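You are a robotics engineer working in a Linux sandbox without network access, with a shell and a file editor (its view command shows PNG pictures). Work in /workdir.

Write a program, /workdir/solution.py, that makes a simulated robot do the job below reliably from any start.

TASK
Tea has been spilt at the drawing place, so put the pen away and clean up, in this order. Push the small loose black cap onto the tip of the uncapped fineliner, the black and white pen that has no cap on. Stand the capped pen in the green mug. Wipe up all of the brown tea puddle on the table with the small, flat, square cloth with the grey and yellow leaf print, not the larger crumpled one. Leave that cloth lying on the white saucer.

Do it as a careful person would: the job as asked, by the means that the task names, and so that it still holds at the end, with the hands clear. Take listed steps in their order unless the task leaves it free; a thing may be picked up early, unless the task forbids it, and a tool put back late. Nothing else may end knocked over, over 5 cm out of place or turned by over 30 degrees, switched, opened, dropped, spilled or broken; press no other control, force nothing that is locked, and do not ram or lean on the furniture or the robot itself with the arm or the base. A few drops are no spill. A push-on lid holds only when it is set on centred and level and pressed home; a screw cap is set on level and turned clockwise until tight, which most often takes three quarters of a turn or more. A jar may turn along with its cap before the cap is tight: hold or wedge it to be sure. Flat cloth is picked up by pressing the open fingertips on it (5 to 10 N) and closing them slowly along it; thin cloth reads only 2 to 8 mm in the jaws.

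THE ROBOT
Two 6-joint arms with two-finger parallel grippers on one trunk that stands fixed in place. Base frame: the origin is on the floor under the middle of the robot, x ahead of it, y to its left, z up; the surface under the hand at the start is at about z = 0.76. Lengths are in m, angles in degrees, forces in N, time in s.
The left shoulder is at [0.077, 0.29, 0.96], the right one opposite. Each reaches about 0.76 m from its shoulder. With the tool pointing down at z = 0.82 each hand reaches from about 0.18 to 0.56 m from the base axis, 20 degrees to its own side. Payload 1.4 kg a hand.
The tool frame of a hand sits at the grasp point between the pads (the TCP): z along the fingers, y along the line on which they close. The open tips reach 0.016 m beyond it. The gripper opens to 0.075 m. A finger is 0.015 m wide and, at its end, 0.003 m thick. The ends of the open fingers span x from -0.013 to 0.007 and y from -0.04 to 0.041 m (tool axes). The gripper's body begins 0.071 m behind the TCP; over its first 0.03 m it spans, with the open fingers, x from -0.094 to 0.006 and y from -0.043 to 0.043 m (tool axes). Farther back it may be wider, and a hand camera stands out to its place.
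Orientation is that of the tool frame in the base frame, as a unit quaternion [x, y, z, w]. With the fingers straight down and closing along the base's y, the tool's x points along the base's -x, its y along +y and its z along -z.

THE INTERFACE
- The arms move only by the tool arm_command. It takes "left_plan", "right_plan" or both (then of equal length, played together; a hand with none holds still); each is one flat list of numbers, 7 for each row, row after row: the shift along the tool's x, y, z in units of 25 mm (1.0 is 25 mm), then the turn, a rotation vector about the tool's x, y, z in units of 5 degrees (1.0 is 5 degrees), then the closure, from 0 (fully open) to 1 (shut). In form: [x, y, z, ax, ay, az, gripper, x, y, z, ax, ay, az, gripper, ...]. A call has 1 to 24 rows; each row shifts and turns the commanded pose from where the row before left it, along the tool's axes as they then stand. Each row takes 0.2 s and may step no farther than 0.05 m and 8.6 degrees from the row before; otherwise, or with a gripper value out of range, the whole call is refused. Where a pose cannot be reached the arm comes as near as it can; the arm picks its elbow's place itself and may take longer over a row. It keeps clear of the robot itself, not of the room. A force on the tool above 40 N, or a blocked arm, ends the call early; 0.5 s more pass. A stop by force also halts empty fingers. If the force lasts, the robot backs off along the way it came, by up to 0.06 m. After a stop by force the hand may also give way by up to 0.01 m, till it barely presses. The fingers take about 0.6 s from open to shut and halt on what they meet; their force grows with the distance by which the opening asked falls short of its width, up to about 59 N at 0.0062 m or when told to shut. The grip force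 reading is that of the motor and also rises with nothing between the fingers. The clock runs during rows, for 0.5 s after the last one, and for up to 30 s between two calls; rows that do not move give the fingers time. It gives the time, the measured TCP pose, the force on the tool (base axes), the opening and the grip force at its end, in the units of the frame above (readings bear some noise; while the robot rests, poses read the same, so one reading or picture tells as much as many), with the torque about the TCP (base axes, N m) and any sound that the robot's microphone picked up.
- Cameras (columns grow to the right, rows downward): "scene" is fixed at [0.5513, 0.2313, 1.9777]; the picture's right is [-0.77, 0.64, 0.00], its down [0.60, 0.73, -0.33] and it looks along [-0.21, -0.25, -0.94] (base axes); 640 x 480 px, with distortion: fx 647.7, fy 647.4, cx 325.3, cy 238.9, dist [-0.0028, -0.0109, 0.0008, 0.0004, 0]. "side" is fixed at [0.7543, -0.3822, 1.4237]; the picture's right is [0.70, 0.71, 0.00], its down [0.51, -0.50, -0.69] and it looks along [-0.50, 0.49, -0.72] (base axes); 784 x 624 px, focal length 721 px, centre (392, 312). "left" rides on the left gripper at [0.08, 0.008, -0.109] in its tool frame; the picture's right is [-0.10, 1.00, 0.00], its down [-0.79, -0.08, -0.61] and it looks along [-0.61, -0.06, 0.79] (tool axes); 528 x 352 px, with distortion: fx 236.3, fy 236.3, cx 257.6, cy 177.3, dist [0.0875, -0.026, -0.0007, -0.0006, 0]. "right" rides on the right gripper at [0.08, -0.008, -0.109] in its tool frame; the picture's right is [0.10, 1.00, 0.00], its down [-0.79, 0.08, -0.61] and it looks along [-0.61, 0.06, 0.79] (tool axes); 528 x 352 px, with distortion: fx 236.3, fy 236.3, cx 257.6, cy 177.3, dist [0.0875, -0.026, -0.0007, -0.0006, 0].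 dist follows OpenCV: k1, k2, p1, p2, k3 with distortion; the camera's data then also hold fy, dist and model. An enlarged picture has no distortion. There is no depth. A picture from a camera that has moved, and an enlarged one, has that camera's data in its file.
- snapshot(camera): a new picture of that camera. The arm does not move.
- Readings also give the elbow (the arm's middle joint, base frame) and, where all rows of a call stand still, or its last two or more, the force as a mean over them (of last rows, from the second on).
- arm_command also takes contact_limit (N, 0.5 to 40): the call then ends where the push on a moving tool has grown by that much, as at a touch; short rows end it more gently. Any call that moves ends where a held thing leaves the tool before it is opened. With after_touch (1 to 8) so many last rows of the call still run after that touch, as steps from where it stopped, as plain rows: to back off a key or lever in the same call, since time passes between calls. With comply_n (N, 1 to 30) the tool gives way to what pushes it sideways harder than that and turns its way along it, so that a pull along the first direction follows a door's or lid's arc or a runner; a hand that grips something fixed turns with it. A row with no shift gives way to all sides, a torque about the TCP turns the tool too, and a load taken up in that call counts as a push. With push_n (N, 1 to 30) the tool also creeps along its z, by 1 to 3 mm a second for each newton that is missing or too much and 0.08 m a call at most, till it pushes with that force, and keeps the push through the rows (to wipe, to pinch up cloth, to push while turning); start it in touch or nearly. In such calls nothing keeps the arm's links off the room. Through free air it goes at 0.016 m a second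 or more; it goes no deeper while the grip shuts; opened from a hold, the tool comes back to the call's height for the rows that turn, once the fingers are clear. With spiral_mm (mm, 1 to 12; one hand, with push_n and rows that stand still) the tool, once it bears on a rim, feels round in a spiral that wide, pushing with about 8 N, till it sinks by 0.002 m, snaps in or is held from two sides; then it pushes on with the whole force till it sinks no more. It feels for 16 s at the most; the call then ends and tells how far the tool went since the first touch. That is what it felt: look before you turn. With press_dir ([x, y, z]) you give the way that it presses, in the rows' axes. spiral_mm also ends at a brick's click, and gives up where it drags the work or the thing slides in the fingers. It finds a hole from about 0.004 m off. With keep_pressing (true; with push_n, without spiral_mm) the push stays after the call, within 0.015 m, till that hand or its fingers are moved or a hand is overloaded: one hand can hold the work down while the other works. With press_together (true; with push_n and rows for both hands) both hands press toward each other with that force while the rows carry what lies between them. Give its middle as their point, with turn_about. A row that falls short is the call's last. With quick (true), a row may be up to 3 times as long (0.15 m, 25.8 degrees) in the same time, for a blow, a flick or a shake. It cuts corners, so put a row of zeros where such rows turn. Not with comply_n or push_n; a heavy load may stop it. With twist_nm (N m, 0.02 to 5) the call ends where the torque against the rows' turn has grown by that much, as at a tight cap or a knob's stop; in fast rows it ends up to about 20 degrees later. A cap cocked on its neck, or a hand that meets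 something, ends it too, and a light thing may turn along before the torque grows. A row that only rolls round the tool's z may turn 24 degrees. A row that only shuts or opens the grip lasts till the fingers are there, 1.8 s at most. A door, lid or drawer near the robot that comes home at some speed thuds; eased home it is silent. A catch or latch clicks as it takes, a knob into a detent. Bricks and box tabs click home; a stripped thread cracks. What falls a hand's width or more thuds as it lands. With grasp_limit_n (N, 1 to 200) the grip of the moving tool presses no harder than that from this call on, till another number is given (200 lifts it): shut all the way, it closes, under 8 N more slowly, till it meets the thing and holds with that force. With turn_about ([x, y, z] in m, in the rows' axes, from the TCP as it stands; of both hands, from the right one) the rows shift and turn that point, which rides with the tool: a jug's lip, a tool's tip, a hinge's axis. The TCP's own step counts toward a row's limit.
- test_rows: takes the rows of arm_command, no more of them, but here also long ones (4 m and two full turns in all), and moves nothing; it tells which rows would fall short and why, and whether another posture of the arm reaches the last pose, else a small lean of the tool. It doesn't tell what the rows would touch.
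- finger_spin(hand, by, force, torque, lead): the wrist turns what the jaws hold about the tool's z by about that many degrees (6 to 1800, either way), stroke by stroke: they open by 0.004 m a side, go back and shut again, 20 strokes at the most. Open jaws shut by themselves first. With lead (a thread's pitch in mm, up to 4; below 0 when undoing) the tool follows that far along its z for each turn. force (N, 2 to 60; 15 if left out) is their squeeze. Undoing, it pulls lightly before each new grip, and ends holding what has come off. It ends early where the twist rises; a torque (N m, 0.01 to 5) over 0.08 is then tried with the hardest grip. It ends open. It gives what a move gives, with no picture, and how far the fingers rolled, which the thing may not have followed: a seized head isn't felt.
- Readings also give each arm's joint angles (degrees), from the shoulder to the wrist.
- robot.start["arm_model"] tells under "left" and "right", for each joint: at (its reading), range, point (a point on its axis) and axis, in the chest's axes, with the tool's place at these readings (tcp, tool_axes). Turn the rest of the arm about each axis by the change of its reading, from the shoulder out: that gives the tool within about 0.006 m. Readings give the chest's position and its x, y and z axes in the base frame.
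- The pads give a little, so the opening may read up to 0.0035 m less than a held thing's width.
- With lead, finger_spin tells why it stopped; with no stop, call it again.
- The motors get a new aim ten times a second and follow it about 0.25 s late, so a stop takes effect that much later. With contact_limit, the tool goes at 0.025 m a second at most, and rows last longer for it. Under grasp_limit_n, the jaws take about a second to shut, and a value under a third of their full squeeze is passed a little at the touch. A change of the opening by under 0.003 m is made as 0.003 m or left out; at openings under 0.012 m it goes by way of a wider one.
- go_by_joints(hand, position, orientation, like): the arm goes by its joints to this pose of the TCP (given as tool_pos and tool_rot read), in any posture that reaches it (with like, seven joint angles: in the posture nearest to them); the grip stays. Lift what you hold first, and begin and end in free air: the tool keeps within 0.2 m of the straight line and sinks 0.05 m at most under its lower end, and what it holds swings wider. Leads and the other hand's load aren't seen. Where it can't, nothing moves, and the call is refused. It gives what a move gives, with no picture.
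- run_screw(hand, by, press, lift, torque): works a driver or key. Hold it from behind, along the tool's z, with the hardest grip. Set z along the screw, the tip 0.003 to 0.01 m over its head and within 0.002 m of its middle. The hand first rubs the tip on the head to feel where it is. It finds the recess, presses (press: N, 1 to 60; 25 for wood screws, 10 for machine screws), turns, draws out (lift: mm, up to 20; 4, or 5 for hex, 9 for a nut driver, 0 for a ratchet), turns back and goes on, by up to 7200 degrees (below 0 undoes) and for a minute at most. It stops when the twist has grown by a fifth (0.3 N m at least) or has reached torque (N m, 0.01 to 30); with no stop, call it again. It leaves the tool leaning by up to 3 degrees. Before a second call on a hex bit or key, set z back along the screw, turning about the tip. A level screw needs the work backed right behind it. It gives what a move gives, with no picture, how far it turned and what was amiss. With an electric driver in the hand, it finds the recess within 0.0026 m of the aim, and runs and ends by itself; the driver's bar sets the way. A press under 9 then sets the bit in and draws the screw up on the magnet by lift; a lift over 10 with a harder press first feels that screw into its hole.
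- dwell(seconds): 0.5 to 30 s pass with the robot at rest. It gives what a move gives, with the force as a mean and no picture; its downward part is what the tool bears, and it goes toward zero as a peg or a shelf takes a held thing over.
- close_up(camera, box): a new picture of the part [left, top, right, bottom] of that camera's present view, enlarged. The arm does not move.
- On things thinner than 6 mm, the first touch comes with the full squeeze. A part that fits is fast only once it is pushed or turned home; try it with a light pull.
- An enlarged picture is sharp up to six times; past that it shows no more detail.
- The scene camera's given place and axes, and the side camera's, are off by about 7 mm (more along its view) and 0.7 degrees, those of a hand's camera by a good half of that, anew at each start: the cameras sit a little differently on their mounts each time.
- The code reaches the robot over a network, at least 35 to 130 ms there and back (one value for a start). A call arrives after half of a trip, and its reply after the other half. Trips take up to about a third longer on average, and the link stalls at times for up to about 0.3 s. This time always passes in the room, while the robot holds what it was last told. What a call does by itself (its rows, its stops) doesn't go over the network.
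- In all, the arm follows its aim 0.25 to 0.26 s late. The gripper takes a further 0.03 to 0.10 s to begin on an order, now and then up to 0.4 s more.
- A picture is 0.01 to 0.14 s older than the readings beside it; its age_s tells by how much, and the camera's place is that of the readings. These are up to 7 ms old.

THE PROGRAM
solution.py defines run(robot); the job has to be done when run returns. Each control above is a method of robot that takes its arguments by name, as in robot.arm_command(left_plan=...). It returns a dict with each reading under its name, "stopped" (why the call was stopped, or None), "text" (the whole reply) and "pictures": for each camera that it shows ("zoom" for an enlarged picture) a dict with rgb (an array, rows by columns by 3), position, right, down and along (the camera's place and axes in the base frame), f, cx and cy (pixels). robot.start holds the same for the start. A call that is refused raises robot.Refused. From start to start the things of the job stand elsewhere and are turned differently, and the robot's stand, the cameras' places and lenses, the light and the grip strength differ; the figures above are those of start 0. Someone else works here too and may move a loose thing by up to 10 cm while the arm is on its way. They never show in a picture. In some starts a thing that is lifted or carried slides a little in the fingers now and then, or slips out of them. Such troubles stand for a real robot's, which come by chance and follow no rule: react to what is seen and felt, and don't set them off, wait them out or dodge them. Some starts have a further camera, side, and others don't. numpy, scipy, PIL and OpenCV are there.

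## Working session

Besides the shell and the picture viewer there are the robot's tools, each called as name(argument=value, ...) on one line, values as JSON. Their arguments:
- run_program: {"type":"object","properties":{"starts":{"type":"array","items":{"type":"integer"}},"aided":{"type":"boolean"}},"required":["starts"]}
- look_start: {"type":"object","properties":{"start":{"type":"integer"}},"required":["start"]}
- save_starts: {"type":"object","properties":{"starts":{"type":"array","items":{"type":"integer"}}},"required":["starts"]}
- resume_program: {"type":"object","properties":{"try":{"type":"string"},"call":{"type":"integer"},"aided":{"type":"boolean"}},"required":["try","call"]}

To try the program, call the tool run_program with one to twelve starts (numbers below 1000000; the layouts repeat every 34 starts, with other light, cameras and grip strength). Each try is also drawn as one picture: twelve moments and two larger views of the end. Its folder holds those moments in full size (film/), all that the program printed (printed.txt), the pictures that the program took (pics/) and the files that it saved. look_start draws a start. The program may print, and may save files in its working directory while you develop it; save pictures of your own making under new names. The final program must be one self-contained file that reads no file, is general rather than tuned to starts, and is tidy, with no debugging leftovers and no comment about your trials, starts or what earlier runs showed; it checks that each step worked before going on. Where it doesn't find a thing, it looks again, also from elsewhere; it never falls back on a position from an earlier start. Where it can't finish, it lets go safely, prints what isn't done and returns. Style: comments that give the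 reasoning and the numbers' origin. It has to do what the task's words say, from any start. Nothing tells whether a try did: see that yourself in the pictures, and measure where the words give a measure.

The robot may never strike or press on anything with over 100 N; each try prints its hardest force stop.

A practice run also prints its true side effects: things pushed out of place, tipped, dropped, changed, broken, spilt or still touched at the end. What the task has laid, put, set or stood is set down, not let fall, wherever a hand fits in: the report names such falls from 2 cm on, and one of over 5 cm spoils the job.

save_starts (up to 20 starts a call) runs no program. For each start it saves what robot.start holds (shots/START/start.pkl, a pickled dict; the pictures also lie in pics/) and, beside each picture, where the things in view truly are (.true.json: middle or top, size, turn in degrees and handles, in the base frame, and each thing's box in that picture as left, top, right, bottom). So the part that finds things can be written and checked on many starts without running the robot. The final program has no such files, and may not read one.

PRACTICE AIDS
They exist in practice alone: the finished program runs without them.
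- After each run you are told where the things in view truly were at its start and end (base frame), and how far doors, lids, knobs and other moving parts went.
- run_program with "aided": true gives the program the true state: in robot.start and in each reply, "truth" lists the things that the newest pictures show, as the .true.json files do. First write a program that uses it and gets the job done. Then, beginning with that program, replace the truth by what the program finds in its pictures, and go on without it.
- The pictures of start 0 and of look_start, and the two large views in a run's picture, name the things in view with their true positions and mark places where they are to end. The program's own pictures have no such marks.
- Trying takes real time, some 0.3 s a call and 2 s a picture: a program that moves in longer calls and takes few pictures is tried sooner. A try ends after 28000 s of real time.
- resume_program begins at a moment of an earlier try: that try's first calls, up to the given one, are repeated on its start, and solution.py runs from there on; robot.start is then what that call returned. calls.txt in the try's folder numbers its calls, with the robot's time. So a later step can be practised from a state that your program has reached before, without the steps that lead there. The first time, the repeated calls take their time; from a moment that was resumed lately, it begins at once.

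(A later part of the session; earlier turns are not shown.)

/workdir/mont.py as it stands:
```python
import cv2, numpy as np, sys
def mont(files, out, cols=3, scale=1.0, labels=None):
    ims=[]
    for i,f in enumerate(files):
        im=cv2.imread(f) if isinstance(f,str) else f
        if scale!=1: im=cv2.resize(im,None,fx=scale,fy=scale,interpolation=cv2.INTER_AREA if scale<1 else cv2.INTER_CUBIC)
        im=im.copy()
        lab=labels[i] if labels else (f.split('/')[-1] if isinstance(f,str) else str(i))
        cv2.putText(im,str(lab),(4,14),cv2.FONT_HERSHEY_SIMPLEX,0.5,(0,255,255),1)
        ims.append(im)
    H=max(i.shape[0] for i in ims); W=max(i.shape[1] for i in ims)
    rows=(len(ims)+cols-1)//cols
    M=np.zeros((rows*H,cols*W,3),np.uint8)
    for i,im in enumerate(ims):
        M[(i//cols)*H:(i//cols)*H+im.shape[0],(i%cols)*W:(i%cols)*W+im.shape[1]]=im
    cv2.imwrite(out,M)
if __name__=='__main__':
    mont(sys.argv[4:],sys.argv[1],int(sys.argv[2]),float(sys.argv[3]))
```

run_program(starts=[101,102,103,104,105,106,107,108], aided=false)

```text
start 101: the program ran to its end; ended at 286 s after 158 calls; force stops 0; side effects: stamp tipped; picture: runs/020_start101/film.png
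truly, at the start (base frame, m): 0.5 mm fineliner pen middle [0.416, 0.134, 0.765], turned -99.0 degrees; mug top [0.5, -0.15, 0.767], turned -90.0 degrees; leaf print cloth middle [0.442, 0.213, 0.763], its own corners [[0.397, 0.265, 0.762], [0.392, 0.255, 0.766], [0.488, 0.256, 0.766], [0.493, 0.254, 0.762]], 55% lying open; saucer middle [0.363, -0.17, 0.769], turned -23.0 degrees; pen cap middle [0.339, 0.05, 0.779], turned -90.0 degrees; mug middle [0.5, -0.168, 0.807], turned -90.0 degrees; pressed cranesbill middle [0.343, 0.326, 0.773], turned -90.0 degrees; pressed rock rose middle [0.323, 0.356, 0.773], turned -90.0 degrees; magnifying glass middle [0.4, -0.379, 0.764], turned -90.0 degrees; pressed flowering sprig middle [0.443, 0.338, 0.773], turned -90.0 degrees; rubber stamp middle [0.62, -0.07, 0.799], turned -90.0 degrees; pressed dandelion leaf middle [0.371, 0.385, 0.773], turned -90.0 degrees; flower press board middle [0.396, 0.381, 0.766], turned -91.0 degrees; blotting board middle [0.404, 0.388, 0.772], turned -90.0 degrees; round glass cup middle [0.557, 0.264, 0.794], turned -48.0 degrees; pad of herb labels middle [0.61, -0.22, 0.764], turned -90.0 degrees
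truly, at the end (base frame, m): 0.5 mm fineliner pen middle [0.487, -0.16, 0.823], turned -71.0 degrees; mug top [0.497, -0.15, 0.767], turned -86.0 degrees; leaf print cloth middle [0.365, -0.179, 0.781], its own corners [[0.343, -0.161, 0.767], [0.34, -0.158, 0.77], [0.401, -0.129, 0.779], [0.36, -0.157, 0.767]], 27% lying open; saucer middle [0.363, -0.17, 0.769], turned -23.0 degrees; pressed seed head middle [0.344, 0.445, 0.773], turned -90.0 degrees; pressed rock rose middle [0.323, 0.356, 0.773], turned -90.0 degrees; pressed dandelion middle [0.397, 0.457, 0.773], turned -90.0 degrees; mobile phone middle [0.397, 0.553, 0.764], turned -89.0 degrees; pressed dandelion leaf middle [0.371, 0.385, 0.773], turned -90.0 degrees; blotting board middle [0.404, 0.388, 0.772], turned -90.0 degrees; flower press board middle [0.396, 0.381, 0.766], turned -91.0 degrees; pressed cranesbill middle [0.343, 0.326, 0.773], turned -90.0 degrees; 0.3 mm fineliner pen middle [0.415, 0.64, 0.765], turned -101.0 degrees; magnifying glass middle [0.45, 0.608, 0.764], turned -5.0 degrees; magnifying glass middle [0.4, -0.379, 0.764], turned -90.0 degrees; pressed daisy middle [0.473, 0.434, 0.774], turned -90.0 degrees
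truly, parts that move: phone side button slides from 0 (shut) to 1 (open) mm: -0 at the start, -0 to -0 on the way, -0 at the end; ink pad lid turns from 0 (shut) to 170 (open) degrees: -0 at the start, -0 to -0 on the way, -0 at the end
Not done: nothing
[158 286s] tea [219, 105, 154, 94] cpu 41

start 102: the program ran to its end; ended at 254 s after 146 calls; force stops 0; side effects: none; picture: runs/020_start102/film.png
truly, at the start (base frame, m): 0.5 mm fineliner pen middle [0.416, 0.084, 0.765], turned -99.0 degrees; mug top [0.477, -0.18, 0.767], turned -2.0 degrees; leaf print cloth middle [0.442, 0.163, 0.763], its own corners [[0.397, 0.215, 0.762], [0.392, 0.205, 0.766], [0.488, 0.206, 0.766], [0.493, 0.204, 0.762]], 55% lying open; saucer middle [0.321, -0.177, 0.769], turned -165.0 degrees; pen cap middle [0.339, 0.0, 0.779], turned -90.0 degrees; pressed cranesbill middle [0.343, 0.276, 0.773], turned -90.0 degrees; pressed rock rose middle [0.323, 0.306, 0.773], turned -90.0 degrees; mug middle [0.495, -0.181, 0.807], turned -2.0 degrees; pressed flowering sprig middle [0.443, 0.288, 0.773], turned -90.0 degrees; pressed dandelion leaf middle [0.371, 0.335, 0.773], turned -90.0 degrees; flower press board middle [0.396, 0.331, 0.766], turned -91.0 degrees; blotting board middle [0.404, 0.338, 0.772], turned -90.0 degrees; round glass cup middle [0.557, 0.214, 0.794], turned -48.0 degrees; pressed seed head middle [0.344, 0.395, 0.773], turned -90.0 degrees; lemongrass bunch middle [0.592, 0.149, 0.875], turned -90.0 degrees; pressed dandelion middle [0.397, 0.407, 0.773], turned -90.0 degrees
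truly, at the end (base frame, m): 0.5 mm fineliner pen middle [0.47, -0.192, 0.823], turned -55.0 degrees; mug top [0.477, -0.18, 0.767], turned -2.0 degrees; leaf print cloth middle [0.321, -0.185, 0.777], its own corners [[0.327, -0.143, 0.767], [0.33, -0.137, 0.773], [0.366, -0.202, 0.777], [0.365, -0.188, 0.774]], 27% lying open; saucer middle [0.321, -0.177, 0.769], turned -165.0 degrees; pressed seed head middle [0.344, 0.395, 0.773], turned -90.0 degrees; mobile phone middle [0.397, 0.503, 0.764], turned -89.0 degrees; magnifying glass middle [0.4, -0.429, 0.764], turned -90.0 degrees; pressed dandelion middle [0.397, 0.407, 0.773], turned -90.0 degrees; 0.3 mm fineliner pen middle [0.415, 0.59, 0.765], turned -101.0 degrees; phone side button middle [0.419, 0.467, 0.765], slid to -0.0 (shut 0.0, open 0.001); pressed rock rose middle [0.323, 0.306, 0.773], turned -90.0 degrees; magnifying glass middle [0.45, 0.558, 0.764], turned -5.0 degrees; pressed dandelion leaf middle [0.371, 0.335, 0.773], turned -90.0 degrees; pencil middle [0.441, 0.596, 0.764], turned 79.0 degrees; blotting board middle [0.404, 0.338, 0.772], turned -90.0 degrees; flower press board middle [0.396, 0.331, 0.766], turned -91.0 degrees
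truly, parts that move: phone side button slides from 0 (shut) to 1 (open) mm: -0 at the start, -0 to -0 on the way, -0 at the end; ink pad lid turns from 0 (shut) to 170 (open) degrees: -0 at the start, -0 to -0 on the way, -0 at the end
Not done: nothing
[146 253s] tea [99, 0] cpu 37

start 103: the program ran to its end; ended at 216 s after 130 calls; force stops 0; side effects: leaf cloth was laid on the spill, not wiped over it; picture: runs/020_start103/film.png
truly, at the start (base frame, m): 0.5 mm fineliner pen middle [0.416, 0.034, 0.765], turned -99.0 degrees; leaf print cloth middle [0.442, 0.113, 0.763], its own corners [[0.397, 0.165, 0.762], [0.392, 0.155, 0.766], [0.488, 0.156, 0.766], [0.493, 0.154, 0.762]], 55% lying open; saucer middle [0.336, -0.322, 0.769], turned 139.0 degrees; mug middle [0.484, -0.224, 0.807], turned -90.0 degrees; pen cap middle [0.339, -0.05, 0.779], turned -90.0 degrees; pressed seed head middle [0.344, 0.345, 0.773], turned -90.0 degrees; pressed dandelion middle [0.398, 0.357, 0.773], turned -90.0 degrees; mobile phone middle [0.397, 0.453, 0.764], turned -89.0 degrees; pressed dandelion leaf middle [0.371, 0.285, 0.773], turned -90.0 degrees; pressed rock rose middle [0.323, 0.256, 0.773], turned -90.0 degrees; blotting board middle [0.404, 0.288, 0.772], turned -90.0 degrees; flower press board middle [0.396, 0.281, 0.766], turned -91.0 degrees; 0.3 mm fineliner pen middle [0.415, 0.54, 0.765], turned -101.0 degrees; magnifying glass middle [0.45, 0.508, 0.764], turned -5.0 degrees; pressed daisy middle [0.473, 0.334, 0.774], turned -90.0 degrees; pressed cranesbill middle [0.343, 0.226, 0.773], turned -90.0 degrees
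truly, at the end (base frame, m): 0.5 mm fineliner pen middle [0.477, -0.215, 0.821], turned -128.0 degrees; mug top [0.484, -0.206, 0.767], turned -90.0 degrees; leaf print cloth middle [0.361, -0.039, 0.776], its own corners [[0.379, -0.003, 0.762], [0.369, -0.002, 0.762], [0.414, -0.029, 0.764], [0.388, -0.011, 0.762]], 28% lying open; saucer middle [0.336, -0.322, 0.769], turned 139.0 degrees; mobile phone middle [0.397, 0.453, 0.764], turned -89.0 degrees; 0.3 mm fineliner pen middle [0.415, 0.54, 0.765], turned -101.0 degrees; magnifying glass middle [0.4, -0.479, 0.764], turned -90.0 degrees; pressed seed head middle [0.344, 0.345, 0.773], turned -90.0 degrees; phone side button middle [0.419, 0.417, 0.765], slid to -0.0 (shut 0.0, open 0.001); magnifying glass middle [0.45, 0.508, 0.764], turned -5.0 degrees; pressed dandelion middle [0.398, 0.357, 0.773], turned -90.0 degrees; pencil middle [0.441, 0.545, 0.764], turned 79.0 degrees; pen cap middle [0.471, 0.529, 0.766], turned -101.0 degrees; pressed rock rose middle [0.323, 0.256, 0.773], turned -90.0 degrees; lavender sketch middle [0.444, 0.648, 0.76], its own corners [[0.366, 0.74, 0.76], [0.336, 0.595, 0.76], [0.522, 0.556, 0.76], [0.552, 0.701, 0.76]], 100% lying open; pressed dandelion leaf middle [0.371, 0.285, 0.773], turned -90.0 degrees
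truly, parts that move: phone side button slides from 0 (shut) to 1 (open) mm: -0 at the start, -0 to -0 on the way, -0 at the end; ink pad lid turns from 0 (shut) to 170 (open) degrees: -0 at the start, -0 to -0 on the way, -0 at the end
[130 214s] While wiping up the tea, the cloth cannot be brought to where it is needed.
[130 214s] While wiping up the tea, the cloth cannot be brought to where it is needed.
[130 214s] While wiping up the tea, the cloth cannot be brought to where it is needed.
[130 214s] While wiping up the tea, the cloth cannot be brought to where it is needed.
[130 214s] While wiping up the tea, the cloth cannot be brought to where it is needed.
[130 214s] While wiping up the tea, the cloth cannot be brought to where it is needed.
[130 214s] While leaving the cloth on the saucer, the cloth cannot be brought to where it is needed.
[130 214s] While leaving the cloth on the saucer, the cloth cannot be brought to where it is needed.
[130 214s] While leaving the cloth on the saucer, the cloth cannot be brought to where it is needed.
[130 214s] While leaving the cloth on the saucer, the cloth cannot be brought to where it is needed.
[130 214s] While leaving the cloth on the saucer, the cloth cannot be brought to where it is needed.
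[130 214s] While leaving the cloth on the saucer, the cloth cannot be brought to where it is needed.
Not done: wiping up the tea, leaving the cloth on the saucer
[130 214s] tea None cpu 47

start 104: the program ran to its end; ended at 271 s after 154 calls; force stops 0; side effects: none; picture: runs/020_start104/film.png
truly, at the start (base frame, m): 0.5 mm fineliner pen middle [0.416, 0.134, 0.765], turned -99.0 degrees; mug top [0.475, -0.105, 0.767], turned 0.0 degrees; leaf print cloth middle [0.442, 0.213, 0.763], its own corners [[0.397, 0.265, 0.762], [0.392, 0.255, 0.766], [0.488, 0.256, 0.766], [0.493, 0.254, 0.762]], 55% lying open; saucer middle [0.426, -0.222, 0.769], turned -90.0 degrees; pen cap middle [0.339, 0.05, 0.779], turned -90.0 degrees; mug middle [0.493, -0.105, 0.807], turned 0.0 degrees; pressed cranesbill middle [0.343, 0.326, 0.773], turned -90.0 degrees; magnifying glass middle [0.4, -0.379, 0.764], turned -90.0 degrees; pressed rock rose middle [0.323, 0.356, 0.773], turned -90.0 degrees; pressed flowering sprig middle [0.443, 0.338, 0.773], turned -90.0 degrees; round glass cup middle [0.557, 0.264, 0.794], turned -48.0 degrees; pressed dandelion leaf middle [0.371, 0.385, 0.773], turned -90.0 degrees; flower press board middle [0.396, 0.381, 0.766], turned -91.0 degrees; pad of herb labels middle [0.61, -0.22, 0.764], turned -90.0 degrees; blotting board middle [0.404, 0.388, 0.772], turned -90.0 degrees; lemongrass bunch middle [0.592, 0.199, 0.875], turned -90.0 degrees
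truly, at the end (base frame, m): 0.5 mm fineliner pen middle [0.467, -0.115, 0.822], turned -29.0 degrees; mug top [0.475, -0.105, 0.767], turned 0.0 degrees; leaf print cloth middle [0.426, -0.227, 0.779], its own corners [[0.426, -0.242, 0.767], [0.461, -0.212, 0.768], [0.44, -0.285, 0.779], [0.431, -0.278, 0.779]], 27% lying open; saucer middle [0.426, -0.222, 0.769], turned -90.0 degrees; pressed seed head middle [0.344, 0.445, 0.773], turned -90.0 degrees; pressed rock rose middle [0.323, 0.356, 0.773], turned -90.0 degrees; mobile phone middle [0.397, 0.553, 0.764], turned -89.0 degrees; pressed dandelion middle [0.398, 0.457, 0.773], turned -90.0 degrees; pressed dandelion leaf middle [0.371, 0.385, 0.773], turned -90.0 degrees; 0.3 mm fineliner pen middle [0.415, 0.64, 0.765], turned -101.0 degrees; blotting board middle [0.404, 0.388, 0.772], turned -90.0 degrees; flower press board middle [0.396, 0.381, 0.766], turned -91.0 degrees; pressed cranesbill middle [0.343, 0.326, 0.773], turned -90.0 degrees; magnifying glass middle [0.4, -0.379, 0.764], turned -90.0 degrees; magnifying glass middle [0.45, 0.608, 0.764], turned -5.0 degrees; pencil middle [0.441, 0.645, 0.764], turned 79.0 degrees
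truly, parts that move: phone side button slides from 0 (shut) to 1 (open) mm: -0 at the start, -0 to -0 on the way, -0 at the end; ink pad lid turns from 0 (shut) to 170 (open) degrees: -0 at the start, -0 to -0 on the way, -0 at the end
Not done: nothing
[154 269s] tea [114, 0] cpu 42

start 105: the program ran to its end; ended at 423 s after 235 calls; force stops 0; side effects: stamp tipped; stamp was pushed out of place; picture: runs/020_start105/film.png
truly, at the start (base frame, m): 0.5 mm fineliner pen middle [0.466, 0.034, 0.765], turned -99.0 degrees; mug top [0.544, -0.281, 0.767], turned 113.0 degrees; leaf print cloth middle [0.492, 0.113, 0.763], its own corners [[0.447, 0.165, 0.762], [0.442, 0.155, 0.766], [0.538, 0.156, 0.766], [0.543, 0.154, 0.762]], 55% lying open; saucer middle [0.378, -0.309, 0.769], turned -74.0 degrees; pen cap middle [0.389, -0.05, 0.779], turned -90.0 degrees; pressed cranesbill middle [0.393, 0.226, 0.773], turned -90.0 degrees; pressed rock rose middle [0.373, 0.256, 0.773], turned -90.0 degrees; pressed dandelion leaf middle [0.421, 0.285, 0.773], turned -90.0 degrees; flower press board middle [0.446, 0.281, 0.766], turned -91.0 degrees; pressed flowering sprig middle [0.493, 0.238, 0.773], turned -90.0 degrees; blotting board middle [0.454, 0.288, 0.772], turned -90.0 degrees; pressed seed head middle [0.394, 0.345, 0.773], turned -90.0 degrees; round glass cup middle [0.607, 0.164, 0.794], turned -48.0 degrees; pressed dandelion middle [0.448, 0.357, 0.773], turned -90.0 degrees; mug middle [0.537, -0.265, 0.807], turned 113.0 degrees; lemongrass bunch middle [0.642, 0.099, 0.875], turned -90.0 degrees
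truly, at the end (base frame, m): 0.5 mm fineliner pen middle [0.466, 0.034, 0.765], turned -99.0 degrees; mug top [0.544, -0.281, 0.767], turned 113.0 degrees; leaf print cloth middle [0.384, -0.312, 0.78], its own corners [[0.361, -0.277, 0.767], [0.358, -0.283, 0.77], [0.441, -0.291, 0.781], [0.439, -0.288, 0.777]], 32% lying open; saucer middle [0.378, -0.309, 0.769], turned -74.0 degrees; 0.3 mm fineliner pen middle [0.465, 0.54, 0.765], turned -101.0 degrees; mobile phone middle [0.447, 0.453, 0.764], turned -89.0 degrees; magnifying glass middle [0.45, -0.479, 0.764], turned -90.0 degrees; pressed seed head middle [0.394, 0.345, 0.773], turned -90.0 degrees; magnifying glass middle [0.5, 0.508, 0.764], turned -5.0 degrees; pencil middle [0.491, 0.545, 0.764], turned 79.0 degrees; pressed dandelion middle [0.448, 0.357, 0.773], turned -90.0 degrees; lavender sketch middle [0.494, 0.648, 0.76], its own corners [[0.416, 0.74, 0.76], [0.386, 0.595, 0.76], [0.572, 0.556, 0.76], [0.602, 0.701, 0.76]], 100% lying open; pen cap middle [0.521, 0.529, 0.766], turned -101.0 degrees; pressed rock rose middle [0.373, 0.256, 0.773], turned -90.0 degrees; pressed dandelion leaf middle [0.421, 0.285, 0.773], turned -90.0 degrees; blotting board middle [0.454, 0.288, 0.772], turned -90.0 degrees
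truly, parts that move: phone side button slides from 0 (shut) to 1 (open) mm: -0 at the start, -0 to -0 on the way, -0 at the end; teapot plunger slides from 0 (shut) to 45 (open) mm: -0 at the start, -0 to -0 on the way, -0 at the end; ink pad lid turns from 0 (shut) to 170 (open) degrees: -0 at the start, -0 to -0 on the way, -0 at the end
[11 16s] While capping the pen, the pen has been moved.
[22 32s] While capping the pen, the pen has been moved.
[33 48s] While capping the pen, the pen has been moved.
[44 64s] While capping the pen, the pen has been moved.
[55 79s] While capping the pen, the pen has been moved.
[66 95s] While capping the pen, the pen has been moved.
[87 136s] While standing the pen in the mug, the capped pen is nowhere to be seen.
[106 171s] While standing the pen in the mug, the capped pen is nowhere to be seen.
[125 205s] While standing the pen in the mug, the capped pen is nowhere to be seen.
[144 239s] While standing the pen in the mug, the capped pen is nowhere to be seen.
[163 273s] While standing the pen in the mug, the capped pen is nowhere to be seen.
[182 305s] While standing the pen in the mug, the capped pen is nowhere to be seen.
Not done: capping the pen, standing the pen in the mug
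[235 422s] tea [64, 33] cpu 120

start 106: the program ran to its end; ended at 277 s after 157 calls; force stops 0; side effects: none; picture: runs/020_start106/film.png
truly, at the start (base frame, m): 0.5 mm fineliner pen middle [0.416, 0.084, 0.765], turned -99.0 degrees; mug top [0.483, -0.261, 0.767], turned 80.0 degrees; leaf print cloth middle [0.442, 0.163, 0.763], its own corners [[0.397, 0.215, 0.762], [0.392, 0.205, 0.766], [0.488, 0.206, 0.766], [0.493, 0.204, 0.762]], 55% lying open; saucer middle [0.338, -0.113, 0.769], turned -179.0 degrees; pen cap middle [0.339, 0.0, 0.779], turned -90.0 degrees; pressed cranesbill middle [0.343, 0.276, 0.773], turned -90.0 degrees; pressed rock rose middle [0.323, 0.306, 0.773], turned -90.0 degrees; mug middle [0.486, -0.243, 0.807], turned 80.0 degrees; pressed flowering sprig middle [0.443, 0.288, 0.773], turned -90.0 degrees; pressed dandelion leaf middle [0.371, 0.335, 0.773], turned -90.0 degrees; flower press board middle [0.396, 0.331, 0.766], turned -91.0 degrees; blotting board middle [0.404, 0.338, 0.772], turned -90.0 degrees; round glass cup middle [0.557, 0.214, 0.794], turned -48.0 degrees; lemongrass bunch middle [0.592, 0.149, 0.875], turned -90.0 degrees; pressed seed head middle [0.344, 0.395, 0.773], turned -90.0 degrees; pressed dandelion middle [0.397, 0.407, 0.773], turned -90.0 degrees
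truly, at the end (base frame, m): 0.5 mm fineliner pen middle [0.471, -0.276, 0.825], turned -14.0 degrees; mug top [0.483, -0.261, 0.767], turned 80.0 degrees; leaf print cloth middle [0.343, -0.113, 0.782], its own corners [[0.339, -0.091, 0.769], [0.349, -0.064, 0.776], [0.385, -0.12, 0.775], [0.382, -0.133, 0.775]], 24% lying open; saucer middle [0.338, -0.113, 0.769], turned -179.0 degrees; pressed seed head middle [0.344, 0.395, 0.773], turned -90.0 degrees; mobile phone middle [0.397, 0.503, 0.764], turned -89.0 degrees; 0.3 mm fineliner pen middle [0.415, 0.59, 0.765], turned -101.0 degrees; pressed dandelion middle [0.397, 0.407, 0.773], turned -90.0 degrees; phone side button middle [0.419, 0.467, 0.765], slid to -0.0 (shut 0.0, open 0.001); magnifying glass middle [0.4, -0.429, 0.764], turned -90.0 degrees; magnifying glass middle [0.45, 0.558, 0.764], turned -5.0 degrees; pressed rock rose middle [0.323, 0.306, 0.773], turned -90.0 degrees; pencil middle [0.441, 0.596, 0.764], turned 79.0 degrees; pressed dandelion leaf middle [0.371, 0.335, 0.773], turned -90.0 degrees; blotting board middle [0.404, 0.338, 0.772], turned -90.0 degrees; flower press board middle [0.396, 0.331, 0.766], turned -91.0 degrees
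truly, parts that move: phone side button slides from 0 (shut) to 1 (open) mm: -0 at the start, -0 to -0 on the way, -0 at the end; ink pad lid turns from 0 (shut) to 170 (open) degrees: -0 at the start, -0 to -0 on the way, -0 at the end
Not done: nothing
[157 276s] tea [572, 22, 19] cpu 41

start 107: the program ran to its end; ended at 246 s after 140 calls; force stops 0; side effects: none; picture: runs/020_start107/film.png
truly, at the start (base frame, m): 0.5 mm fineliner pen middle [0.416, 0.084, 0.765], turned -99.0 degrees; mug top [0.504, -0.253, 0.767], turned 109.0 degrees; leaf print cloth middle [0.442, 0.163, 0.763], its own corners [[0.397, 0.215, 0.762], [0.392, 0.205, 0.766], [0.488, 0.206, 0.766], [0.493, 0.204, 0.762]], 55% lying open; saucer middle [0.343, -0.222, 0.769], turned 88.0 degrees; pressed seed head middle [0.344, 0.395, 0.773], turned -90.0 degrees; pressed dandelion middle [0.397, 0.407, 0.773], turned -90.0 degrees; pressed rock rose middle [0.323, 0.306, 0.773], turned -90.0 degrees; mobile phone middle [0.397, 0.503, 0.764], turned -89.0 degrees; pressed dandelion leaf middle [0.371, 0.335, 0.773], turned -90.0 degrees; blotting board middle [0.404, 0.338, 0.772], turned -90.0 degrees; flower press board middle [0.396, 0.331, 0.766], turned -91.0 degrees; pressed cranesbill middle [0.343, 0.276, 0.773], turned -90.0 degrees; pressed daisy middle [0.473, 0.384, 0.774], turned -90.0 degrees; 0.3 mm fineliner pen middle [0.415, 0.59, 0.765], turned -101.0 degrees; magnifying glass middle [0.45, 0.558, 0.764], turned -5.0 degrees; pen cap middle [0.339, 0.0, 0.779], turned -90.0 degrees
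truly, at the end (base frame, m): 0.5 mm fineliner pen middle [0.499, -0.259, 0.821], turned -83.0 degrees; mug top [0.504, -0.253, 0.767], turned 109.0 degrees; leaf print cloth middle [0.348, -0.224, 0.782], its own corners [[0.344, -0.196, 0.766], [0.361, -0.174, 0.776], [0.388, -0.236, 0.775], [0.383, -0.239, 0.773]], 23% lying open; saucer middle [0.343, -0.222, 0.769], turned 88.0 degrees; pressed seed head middle [0.344, 0.395, 0.773], turned -90.0 degrees; mobile phone middle [0.397, 0.503, 0.764], turned -89.0 degrees; pressed dandelion middle [0.397, 0.407, 0.773], turned -90.0 degrees; 0.3 mm fineliner pen middle [0.415, 0.59, 0.765], turned -101.0 degrees; magnifying glass middle [0.4, -0.429, 0.764], turned -90.0 degrees; pressed rock rose middle [0.323, 0.306, 0.773], turned -90.0 degrees; magnifying glass middle [0.45, 0.558, 0.764], turned -5.0 degrees; pressed dandelion leaf middle [0.371, 0.335, 0.773], turned -90.0 degrees; pencil middle [0.441, 0.596, 0.764], turned 79.0 degrees; blotting board middle [0.404, 0.338, 0.772], turned -90.0 degrees; flower press board middle [0.396, 0.331, 0.766], turned -91.0 degrees; pen cap middle [0.471, 0.579, 0.766], turned -101.0 degrees
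truly, parts that move: phone side button slides from 0 (shut) to 1 (open) mm: -0 at the start, -0 to -0 on the way, -0 at the end; ink pad lid turns from 0 (shut) to 170 (open) degrees: -0 at the start, -0 to -0 on the way, -0 at the end
Not done: nothing
[140 245s] tea [176, 0] cpu 38

start 108: the program ran to its end; ended at 249 s after 144 calls; force stops 0; side effects: none; picture: runs/020_start108/film.png
truly, at the start (base frame, m): 0.5 mm fineliner pen middle [0.416, 0.134, 0.765], turned -99.0 degrees; mug top [0.47, -0.182, 0.767], turned -13.0 degrees; leaf print cloth middle [0.442, 0.213, 0.763], its own corners [[0.397, 0.265, 0.762], [0.392, 0.255, 0.766], [0.488, 0.256, 0.766], [0.493, 0.254, 0.762]], 55% lying open; saucer middle [0.329, -0.075, 0.769], turned 10.0 degrees; mug middle [0.487, -0.186, 0.807], turned -13.0 degrees; pen cap middle [0.339, 0.05, 0.779], turned -90.0 degrees; magnifying glass middle [0.4, -0.379, 0.764], turned -90.0 degrees; pressed cranesbill middle [0.343, 0.326, 0.773], turned -90.0 degrees; pressed rock rose middle [0.323, 0.356, 0.773], turned -90.0 degrees; pad of herb labels middle [0.61, -0.22, 0.764], turned -90.0 degrees; rubber stamp middle [0.62, -0.07, 0.799], turned -90.0 degrees; pressed flowering sprig middle [0.443, 0.338, 0.773], turned -90.0 degrees; pressed dandelion leaf middle [0.371, 0.385, 0.773], turned -90.0 degrees; flower press board middle [0.396, 0.381, 0.766], turned -91.0 degrees; blotting board middle [0.404, 0.388, 0.772], turned -90.0 degrees; round glass cup middle [0.557, 0.264, 0.794], turned -48.0 degrees
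truly, at the end (base frame, m): 0.5 mm fineliner pen middle [0.463, -0.188, 0.821], turned -115.0 degrees; mug top [0.47, -0.182, 0.767], turned -13.0 degrees; leaf print cloth middle [0.33, -0.075, 0.781], its own corners [[0.322, -0.039, 0.769], [0.317, -0.027, 0.777], [0.374, -0.08, 0.774], [0.374, -0.087, 0.774]], 22% lying open; saucer middle [0.329, -0.075, 0.769], turned 10.0 degrees; pressed seed head middle [0.344, 0.445, 0.773], turned -90.0 degrees; pressed rock rose middle [0.323, 0.356, 0.773], turned -90.0 degrees; pressed dandelion middle [0.398, 0.457, 0.773], turned -90.0 degrees; mobile phone middle [0.397, 0.553, 0.764], turned -89.0 degrees; pressed dandelion leaf middle [0.371, 0.385, 0.773], turned -90.0 degrees; blotting board middle [0.404, 0.388, 0.772], turned -90.0 degrees; flower press board middle [0.396, 0.381, 0.766], turned -91.0 degrees; pressed cranesbill middle [0.343, 0.326, 0.773], turned -90.0 degrees; 0.3 mm fineliner pen middle [0.415, 0.64, 0.765], turned -101.0 degrees; magnifying glass middle [0.45, 0.608, 0.764], turned -5.0 degrees; magnifying glass middle [0.4, -0.379, 0.764], turned -90.0 degrees; pressed daisy middle [0.473, 0.434, 0.774], turned -90.0 degrees
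truly, parts that move: phone side button slides from 0 (shut) to 1 (open) mm: -0 at the start, -0 to -0 on the way, -0 at the end; ink pad lid turns from 0 (shut) to 170 (open) degrees: -0 at the start, -0 to -0 on the way, -0 at the end
Not done: nothing
[144 248s] tea [89, 0] cpu 40
```

```bash
cd /workdir && for s in 101 103 105; do echo == $s; cut -c1-260 runs/020_start$s/fine.txt | head -60; done
```

```text
== 101
[9 14s] pick pen loc True (115, 225) moved [ 0.5 -0. ] 0.1deg c 0.69
[12 18s] pick pen loc True (89, 173) moved [ 0.1 -0.7] 0.0deg c 0.73
[21 36s] pick cap loc True (246, 361) moved [ 0.4 -0.1] 0.0deg c 0.76
[23 38s] pick cap loc True (193, 284) moved [-0.3 -0. ] 0.0deg c 0.83
[31 50s] meeting (array([1.05, 4.01, 2.44, 2.22, 3.24, 2.11, 3.04, 2.77, 1.31, 3.22, 2.15, 1.55, 2.  , 2.65]), array([2.32, 4.41, 1.  , 1.01, 3.28, 1.34, 3.91, 2.02, 2.04, 3.87, 3.35, 2.67, 1.37, 1.07]), array([ 0.3438, -0.0198,  0.8979, -1.7974,  0.491 ,  0.5
[40 63s]  | cap [0.2 0.1 0.2] 0.0 c0.63 | cap [-0.1 -0.8 -2.3] 0.1 c0.96 | pen [-2.4 -0.4  2.3] 0.4 c0.82
[40 63s] seen [-35.5  -1.8  -0.1] 29.3deg 
[45 67s]  | cap [ 0. -0. -0.] 0.0 c0.61 | cap [-0.1 -0.8 -2. ] 0.0 c0.96 | pen [1.6 0.9 0.1] 0.3 c0.85
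[45 67s] seen [-14.7   4.    0.9] 28.2deg 
[50 71s]  | cap [ 0.  -0.  -0.1] 0.0 c0.59 | cap [-0.2 -0.8 -1.9] 0.1 c0.90 | pen [ 0.4 -0.2 -0.1] 0.1 c0.83
[50 71s] seen [-4.8  5.  -0.9] 28.1deg 
[54 73s]  | cap [ 0.1 -0.  -0.1] 0.0 c0.58 | cap [-0.1 -0.9 -1.7] 0.2 c0.90 | pen [ 0.2 -0.1  0.4] 0.1 c0.78
[54 73s] seen [-1.6  4.2  0.4] 28.0deg 
[55 76s] guided [ 2.3  3.6 -0.7] 27.8deg 
[56 78s] guided [4.  2.6 0.2] 27.6deg 
[58 78s]  | cap [ 0.  -0.1 -0.2] 0.0 c0.60 | cap [-0.9 -1.  -1.2] 0.1 c0.85 | pen [ 1.8 -0.5 -0.3] 0.2 c0.74
[58 78s] seen [1.9 2.3 0. ] 27.9deg 
[59 81s] guided [3.5 1.  0.5] 27.7deg 
[61 81s]  | cap [ 0.  -0.  -0.1] 0.2 c0.58 | cap [-1.  -0.8 -0.8] 0.2 c0.80 | pen [-0.3 -0.6  0.2] 0.1 c0.70
[61 81s] seen [3.5 1.6 0.1] 27.8deg 
[62 84s] guided [4.9 1.5 0.9] 19.3deg 
[63 86s] guided [6.9 1.6 1.1] 9.5deg 
[64 88s] guided [10.1  0.6  2. ] 1.3deg 
[65 90s] guided [16.8  2.   0.6] 1.8deg 
[66 92s] guided [19.7  1.1 -0.2] 1.7deg 
[67 94s] guided [21.8  1.2 -1.4] 1.1deg 
[68 98s] pulse 15 [21.9  1.5  0.3] 1.3deg snap
[72 108s] mug (array([2.85, 1.  , 3.91, 1.01]), array([4.31, 2.78, 1.  , 1.  ]), array([ 0.5919,  0.3491, -0.1422]))
[84 127s] cloth marks {'left': array([ 1.23, -1.59,  1.01]), 'right': array([0.99, 0.5 , 1.01])}
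[96 145s] pressed right tip [438.7 228.3 757.6] open 75.0 F [-1.8, -2.5, 5.6]
[97 155s] shut right tip [435.5 229.  757.5] open 6.9 F [3.0, 5.8, 5.3]
[99 158s] lifted right tip [444.1 228.9 840.6] open 6.7 F [1.1, 0.8, -2.7]
[101 163s] wipe (array([0.95, 0.34]), array([0.96, 0.73, 0.93, 0.61, 0.77]), array([-0.185 , 35.7104,  9.213 ]))
[108 185s] rubbed right tip [607.2 -66.8 765.9] open 6.7 F [-8.2, -4.8, 1.7]
[112 191s] tea left 219 of 2974
[112 191s] wipe (array([ 0.47, -0.29]), array([0.75, 0.66, 0.91, 0.81, 0.57]), array([-0.2881, 27.6485, 17.2949]))
[122 228s] rubbed right tip [562.3  -4.4 769.9] open 6.5 F [-1.7, -2.4, 2.0]
[125 233s] tea left 105 of 2974
[125 233s] wipe (array([1.01, 0.94]), array([1.17, 0.91, 0.91, 0.69, 0.82]), array([-0.2445, 32.4108,  7.287 ]))
[131 247s] rubbed right tip [572.6 -17.5 768.2] open 6.5 F [0.2, -0.2, -0.2]
[135 253s] tea left 154 of 2974
[135 253s] wipe (array([1.14, 1.17]), array([1.27, 1.12, 0.96, 0.69, 0.95]), array([ 0.2035, 32.5087,  1.9753]))
[140 263s] rubbed right tip [566.9 -24.2 767.3] open 6.3 F [3.9, 3.3, -2.0]
[144 269s] tea left 94 of 2974
[158 286s] cloth off the saucer by 0.006689443675049812
== 103
[12 15s] pick pen loc True (207, 280) moved [ 0.5 -0.4] 0.4deg c 0.74
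[15 19s] pick pen loc True (172, 231) moved [ 0.1 -0.1] 0.1deg c 0.71
[24 37s] pick cap loc True (160, 244) moved [-0.4 -0.4] 0.0deg c 0.63
[26 40s] pick cap loc True (155, 221) moved [ 0.1 -0.1] 0.0deg c 0.75
[34 52s] meeting (array([2.54, 3.41, 1.  , 2.13, 3.01, 1.27, 2.91, 2.34, 1.15, 1.96, 1.22, 1.21, 1.96, 1.95]), array([2.76, 1.49, 1.01, 0.99, 1.78, 1.94, 1.79, 1.62, 1.17, 4.92, 1.42, 3.71, 1.38, 1.51]), array([ 0.3928, -0.0867,  0.9065, -1.5124,  0.7387, -0.4
[43 65s]  | cap [-0.  -0.2 -0.2] 0.2 c0.89 | cap [-1.   0.6  0.4] 0.1 c0.93 | pen [-0.2 -1.1  1.7] 0.7 c0.56
[43 65s] seen [-35.1  -1.5  -0.7] 29.3deg 
[52 73s]  | cap [ 0.  -0.1  0. ] 0.0 c0.90 | cap [-1.3  0.7  0.4] 0.1 c0.92 | pen [ 2.2  1.8 -0.3] 0.3 c0.82
[52 73s] seen [-16.6   4.6   0.7] 28.2deg 
[61 81s]  | cap [-0.  -0.   0.1] 0.0 c0.83 | cap [-1.6  0.6  0.3] 0.1 c0.88 | pen [ 0.5 -0.1 -0.3] 0.1 c0.84
[61 81s] seen [-4.   3.5 -0.1] 27.9deg 
[64 83s]  | cap [-0.1  0.   0.1] 0.0 c0.70 | cap [-1.4  0.5  0.2] 0.1 c0.89 | pen [ 0.1  1.1 -1.1] 0.3 c0.85
[64 83s] seen [-1.6  3.5  0.9] 27.8deg 
[67 85s]  | cap [-0.  -0.   0.2] 0.0 c0.75 | cap [-1.3  0.6  0.1] 0.1 c0.90 | pen [0.2 0.1 0.4] 0.1 c0.85
[67 85s] seen [-1.2  4.4 -0.6] 27.9deg 
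[68 88s] guided [ 2.   3.9 -0.4] 28.1deg 
[69 90s] guided [4.2 5.1 0.2] 27.9deg 
[71 90s]  | cap [-0.1  0.   0.1] 0.1 c0.65 | cap [-2.6 -0.2 -0.8] 0.2 c0.85 | pen [ 2.8 -0.6 -0.8] 0.1 c0.86
[71 90s] seen [ 1.7  3.7 -0.5] 28.0deg 
[72 93s] guided [ 2.5  0.4 -0.2] 28.4deg 
[74 93s]  | cap [-0.1 -0.1  0.2] 0.1 c0.70 | cap [-2.2 -0.1 -0.5] 0.1 c0.80 | pen [-0.8  0.6  0.8] 0.1 c0.86
[74 93s] seen [3.2 1.3 0. ] 28.5deg 
[75 96s] guided [4.9 2.  0.5] 19.4deg 
[76 98s] guided [6.5 2.5 0.6] 9.8deg 
[77 100s] guided [13.4  1.7  2.5] 1.7deg 
[78 103s] guided [16.1  2.9  0.8] 1.1deg 
[79 105s] guided [17.6  3.   1. ] 0.7deg 
[80 107s] guided [20.   3.2  0.7] 1.1deg 
[81 111s] pulse 15 [21.9  2.  -0.2] 0.7deg snap
[86 122s] mug (array([1.17, 1.  , 3.76, 1.13]), array([4.35, 0.99, 0.99, 0.94]), array([ 1.0858,  0.3468, -0.0547]))
[98 143s] cloth marks {'left': array([ 1.23,  0.04, -0.31]), 'right': array([0.99, 0.04, 1.  ])}
[110 162s] pressed right tip [429.7 125.2 756. ] open 75.0 F [-2.0, -2.2, 7.1]
[111 187s] shut right tip [431.8 123.4 756. ] open 6.8 F [-4.3, -3.9, 6.1]
[113 190s] lifted right tip [434.2 127.1 833.3] open 6.8 F [0.5, -1.0, -2.1]
[130 214s] cloth marks {'left': array([-1.74,  0.04, -0.21]), 'right': array([-1.12,  0.04,  1.  ])}
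[130 214s] While wiping up the tea, the cloth cannot be brought to where it is needed.
[130 214s] cloth marks {'left': array([-1.74,  0.04, -0.21]), 'right': array([-1.12,  0.04,  1.  ])}
[130 214s] While wiping up the tea, the cloth cannot be brought to where it is needed.
[130 214s] cloth marks {'left': array([-1.74,  0.04, -0.21]), 'right': array([-1.12,  0.04,  1.  ])}
[130 214s] While wiping up the tea, the cloth cannot be brought to where it is needed.
[130 214s] cloth marks {'left': array([-1.74,  0.04, -0.21]), 'right': array([-1.12,  0.04,  1.  ])}
[130 214s] While wiping up the tea, the cloth cannot be brought to where it is needed.
[130 214s] cloth marks {'left': array([-1.74,  0.04, -0.21]), 'right': array([-1.12,  0.04,  1.  ])}
[130 214s] While wiping up the tea, the cloth cannot be brought to where it is needed.
[130 214s] cloth marks {'left': array([-1.74,  0.04, -0.21]), 'right': array([-1.12,  0.04,  1.  ])}
[130 214s] While wiping up the tea, the cloth cannot be brought to where it is needed.
[130 214s] cloth off the saucer by 0.1778754765184791
[130 214s] cloth marks {'left': array([-1.74, -0.21]), 'right': array([-1.12,  1.  ])}
[130 214s] While leaving the cloth on the saucer, the cloth cannot be brought to where it is needed.
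[130 214s] cloth off the saucer by 0.1778754765184791
[130 214s] cloth marks {'left': array([-1.74, -0.21]), 'right': array([-1.12,  1.  ])}
[130 214s] While leaving the cloth on the saucer, the cloth cannot be brought to where it is needed.
[130 214s] cloth off the saucer by 0.1778754765184791
[130 214s] cloth marks {'left': array([-1.74, -0.21]), 'right': array([-1.12,  1.  ])}
[130 214s] While leaving the cloth on the saucer, the cloth cannot be brought to where it is needed.
[130 214s] cloth off the saucer by 0.1778754765184791
[130 214s] cloth marks {'left': array([-1.74, -0.21]), 'right': array([-1.12,  1.  ])}
[130 214s] While leaving the cloth on the saucer, the cloth cannot be brought to where it is needed.
[130 214s] cloth off the saucer by 0.1778754765184791
[130 214s] cloth marks {'left': array([-1.74, -0.21]), 'right': array([-1.12,  1.  ])}
== 105
[11 16s] pick pen loc False (93, 213) moved [-6.  16.7] 1.1deg c 0.33
[11 16s] While capping the pen, the pen has been moved.
[22 32s] pick pen loc False (64, 203) moved [-0.6 15.4] 2.3deg c 0.07
[22 32s] While capping the pen, the pen has been moved.
[33 48s] pick pen loc False (72, 202) moved [-2.5 15.6] 2.2deg c 0.01
[33 48s] While capping the pen, the pen has been moved.
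[44 64s] pick pen loc False (100, 216) moved [-9.2 17.2] 1.1deg c 0.34
[44 64s] While capping the pen, the pen has been moved.
[55 79s] pick pen loc False (81, 202) moved [ 0.6 15.7] 2.3deg c 0.06
[55 79s] While capping the pen, the pen has been moved.
[66 95s] pick pen loc False (83, 204) moved [ 0.4 14.9] 2.9deg c 0.07
[66 95s] While capping the pen, the pen has been moved.
[87 136s] While standing the pen in the mug, the capped pen is nowhere to be seen.
[106 171s] While standing the pen in the mug, the capped pen is nowhere to be seen.
[125 205s] While standing the pen in the mug, the capped pen is nowhere to be seen.
[144 239s] While standing the pen in the mug, the capped pen is nowhere to be seen.
[163 273s] While standing the pen in the mug, the capped pen is nowhere to be seen.
[182 305s] While standing the pen in the mug, the capped pen is nowhere to be seen.
[182 305s] cloth marks {'left': array([ 1.23, -5.71, -1.55]), 'right': array([1.03, 0.86, 1.92])}
[191 320s] pressed right tip [491.1 106.8 764.5] open 74.9 F [2.4, 2.5, 9.2]
[192 325s] shut right tip [492.  110.8 764.6] open 4.8 F [-2.1, -2.4, 8.5]
[194 328s] lifted right tip [493.8 110.2 834.7] open 4.8 F [0.2, -0.5, -3.0]
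[196 333s] wipe (array([1.04, 0.96]), array([0.67, 1.01, 0.91, 0.45, 0.57]), array([-0.5172, 42.    , 17.3003]))
[203 357s] rubbed right tip [ 676.8 -127.9  770.1] open 4.8 F [5.3, 2.8, -0.5]
[207 364s] tea left 64 of 3017
[207 364s] wipe (array([0.87, 0.6 ]), array([0.67, 0.96, 0.91, 0.46, 0.53]), array([-0.5517, 41.6695, 18.6264]))
[215 393s] rubbed right tip [ 647.4 -134.2  767. ] open 4.8 F [-10.7, -3.7, 2.2]
[219 400s] tea left 33 of 3017
[235 422s] cloth off the saucer by 0.004537479811549485
```

View /workdir/runs/020_start101/film.png

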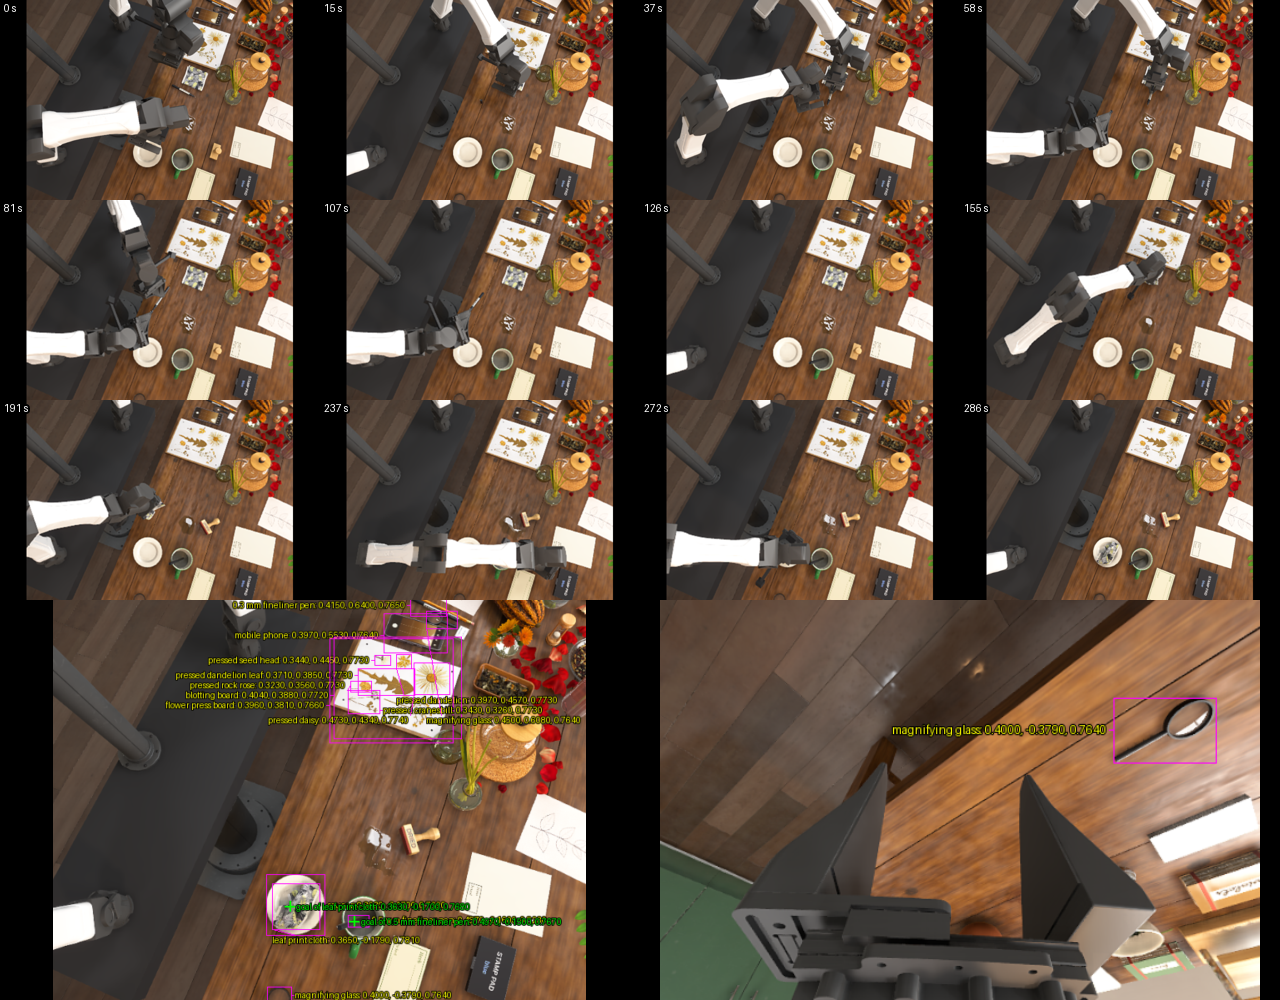

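```bash
cd /workdir && cat dev/crops.py dev/sheet.py dev/off.py && python3 dev/crops.py 6 210 020_start101 020_start105 && ls runs/020_start101 runs/020_start101/film && ls runs/020_start101/pics | head -80 | tr '\n' ' '
```

```text
import sys,pickle; sys.path.insert(0,'/workdir')
from mont import mont
import cv2
ims=[];lab=[]
for run in sys.argv[3:]:
    for l,im in pickle.load(open(f'/workdir/runs/{run}/crops.pkl','rb')):
        ims.append(cv2.resize(im,(int(sys.argv[2]),)*2,interpolation=cv2.INTER_AREA)); lab.append(run.split('start')[1]+':'+l)
mont(ims,'/workdir/v/a.png',int(sys.argv[1]),labels=lab)
exec(open('/workdir/dev/off.py').read())
run=sys.argv[1] if sys.argv[1]!='-' else sorted(os.listdir('/workdir/runs'))[-1]
cams=sys.argv[2].split(','); lo,hi=int(sys.argv[3]),int(sys.argv[4]); cols=int(sys.argv[5]); w=int(sys.argv[6])
V=[x for x in views(load(run)) if x[1] in cams and lo<=x[0]<=hi]
mont([cv2.resize(bgr(v),(w,int(w*v.size[1]/v.size[0])),interpolation=cv2.INTER_AREA) for n,c,nm,v in V],'/workdir/v/a.png',cols,labels=[f'{n} {c}' for n,c,nm,v in V])
import sys,pickle,os,glob,json,time
sys.path.insert(0,'/workdir/dev'); sys.path.insert(0,'/workdir')
import build, numpy as np, cv2
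from mont import mont
import types
src=build.source(['rec.py']); open('/tmp/sol_mod.py','w').write(src)
exec(compile(src,'/tmp/sol_mod.py','exec'),globals())
def load(run): return pickle.load(open(f'/workdir/runs/{run}/log.pkl','rb'))
def views(log): return [(e['n'],e['kw'].get('camera'),e['name'],View(list(Rec.unpack(e['r'])['pictures'].values())[0])) for e in log[1:] if e['r'].get('pictures')]
def bgr(v): return np.ascontiguousarray(np.clip(v.rgb if hasattr(v,'rgb') else v,0,255).astype(np.uint8)[:,:,::-1])
def joint_log(log,name):
    """commanded and read joints per arm_command"""
    rec=Rec(None,log,0); h=Hand(types.SimpleNamespace(robot=rec),name); C=h.arm.pose(h.joints); out=[]
    for e in log[1:]:
        if e['name']=='arm_command':
            for r in np.reshape(e['kw'].get(name+'_plan',[]),(-1,7)): C=C@pose_of(turn(np.radians(r[3:6]*5)),r[:3]*0.025)
            h.read(e['r']); out.append((e['n'],len(e['kw'].get(name+'_plan',[]))//7,h.arm.solve(C,h.joints)[0],h.joints.copy(),e))
    return out,h
def mm(x): return (np.asarray(x)*1000).round(1)
def survey_of(run):
    """first survey of a run, by replay"""
    f=f'/tmp/survey_{run}.pkl'
    if os.path.exists(f):
        d=pickle.load(open(f,'rb')); v=View.__new__(View); v.__dict__.update(d); return v
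    log=load(run); V=views(log); first=[x for x in V if x[1]=='scene' and x[2]=='snapshot'][0][0]
    rec=Rec(None,log,10**6); rec.n=first-1
    e=Eyes.__new__(Eyes); e.rig=types.SimpleNamespace(hands=[]); e.robot=rec; e.first={'scene':View(rec.start['pictures']['scene'])}
    v=e.survey(); pickle.dump(v.__dict__,open(f,'wb')); return v
def overlay(v,items,centre,reach,size=300):
    """crop of view round a point with outlines [(Outline,Rod)]"""
    c=v.project(centre); r=reach/v.pixel_size(centre); k=size/(2*r)
    M=np.array([[k,0,size/2-k*c[0]],[0,k,size/2-k*c[1]]]); im=cv2.warpAffine(bgr(v),M,(size,size),flags=cv2.INTER_CUBIC)
    for o,rod in items:
        for pts,_ in o.parts(rod.front[None],rod.axis[None],v.position):
            for p in v.project(pts[0])@M[:,:2].T+M[:,2]: cv2.circle(im,tuple(np.round(p*4).astype(int).tolist()),4,(0,255,0),-1,cv2.LINE_AA,2)
    return im
def walk(run,upto=10**6):
    """go through a log as the program would: n -> (view with corrected pose, {hand: pose}, truth)"""
    log=load(run); rec=Rec(None,log,10**6); rig=Rig(rec); eyes=Eyes(rig); eyes.map=TableMap(survey_of(run)); out={}
    while rec.n+1<min(len(log),upto+1):
        e=log[rec.n+1]; v=None
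        if e['name']=='snapshot' and e['kw']['camera'] in('left','right'): v=eyes.look(getattr(rig,e['kw']['camera']))
        elif e['name']=='snapshot': v=eyes.whole(e['kw']['camera'])
        elif e['name']=='close_up': v=View(rec.close_up()['pictures']['zoom']); v.pose=eyes.camera(e['kw']['camera']).pose
        else:
            r=getattr(rec,e['name'])()
            if 'left_tool_pos' in r: [h.read(r) for h in rig.hands]
        if v is not None: out[rec.n]=(v,{h.name:h.pose for h in rig.hands},list(rec.truth[:40]))
    return out,rig,eyes
def tr(truth,name): return next(t for t in truth if t['name']==name and 'centre' in t and t['centre'][1]<0.33)

runs/020_start101:
calls.txt
crops.pkl
film
film.png
fine.txt
log.pkl
pics
printed.txt
solution.py

runs/020_start101/film:
00_0s.png
01_15s.png
02_37s.png
03_58s.png
04_81s.png
05_107s.png
06_126s.png
07_155s.png
08_191s.png
09_237s.png
10_272s.png
11_286s.png
000_left.json 000_left.png 000_right.json 000_right.png 000_scene.json 000_scene.png 000_side.json 000_side.png 004_scene.json 004_scene.png 005_zoom.json 005_zoom.png 006_zoom.json 006_zoom.png 007_zoom.json 007_zoom.png 010_left.json 010_left.png 011_scene.json 011_scene.png 014_left.json 014_left.png 025_right.json 025_right.png 026_scene.json 026_scene.png 028_right.json 028_right.png 042_right.json 042_right.png 043_scene.json 043_scene.png 045_left.json 045_left.png 047_zoom.json 047_zoom.png 049_zoom.json 049_zoom.png 053_zoom.json 053_zoom.png 054_zoom.json 054_zoom.png 059_zoom.json 059_zoom.png 060_zoom.json 060_zoom.png 063_zoom.json 063_zoom.png 064_zoom.json 064_zoom.png 068_zoom.json 068_zoom.png 069_zoom.json 069_zoom.png 071_zoom.json 071_zoom.png 072_zoom.json 072_zoom.png 091_right.json 091_right.png 092_scene.json 092_scene.png 095_right.json 095_right.png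 096_scene.json 096_scene.png 102_zoom.json 102_zoom.png 106_right.json 106_right.png 107_scene.json 107_scene.png 112_right.json 112_right.png 113_scene.json 113_scene.png 121_zoom.json 121_zoom.png 124_right.json 124_right.png 
```

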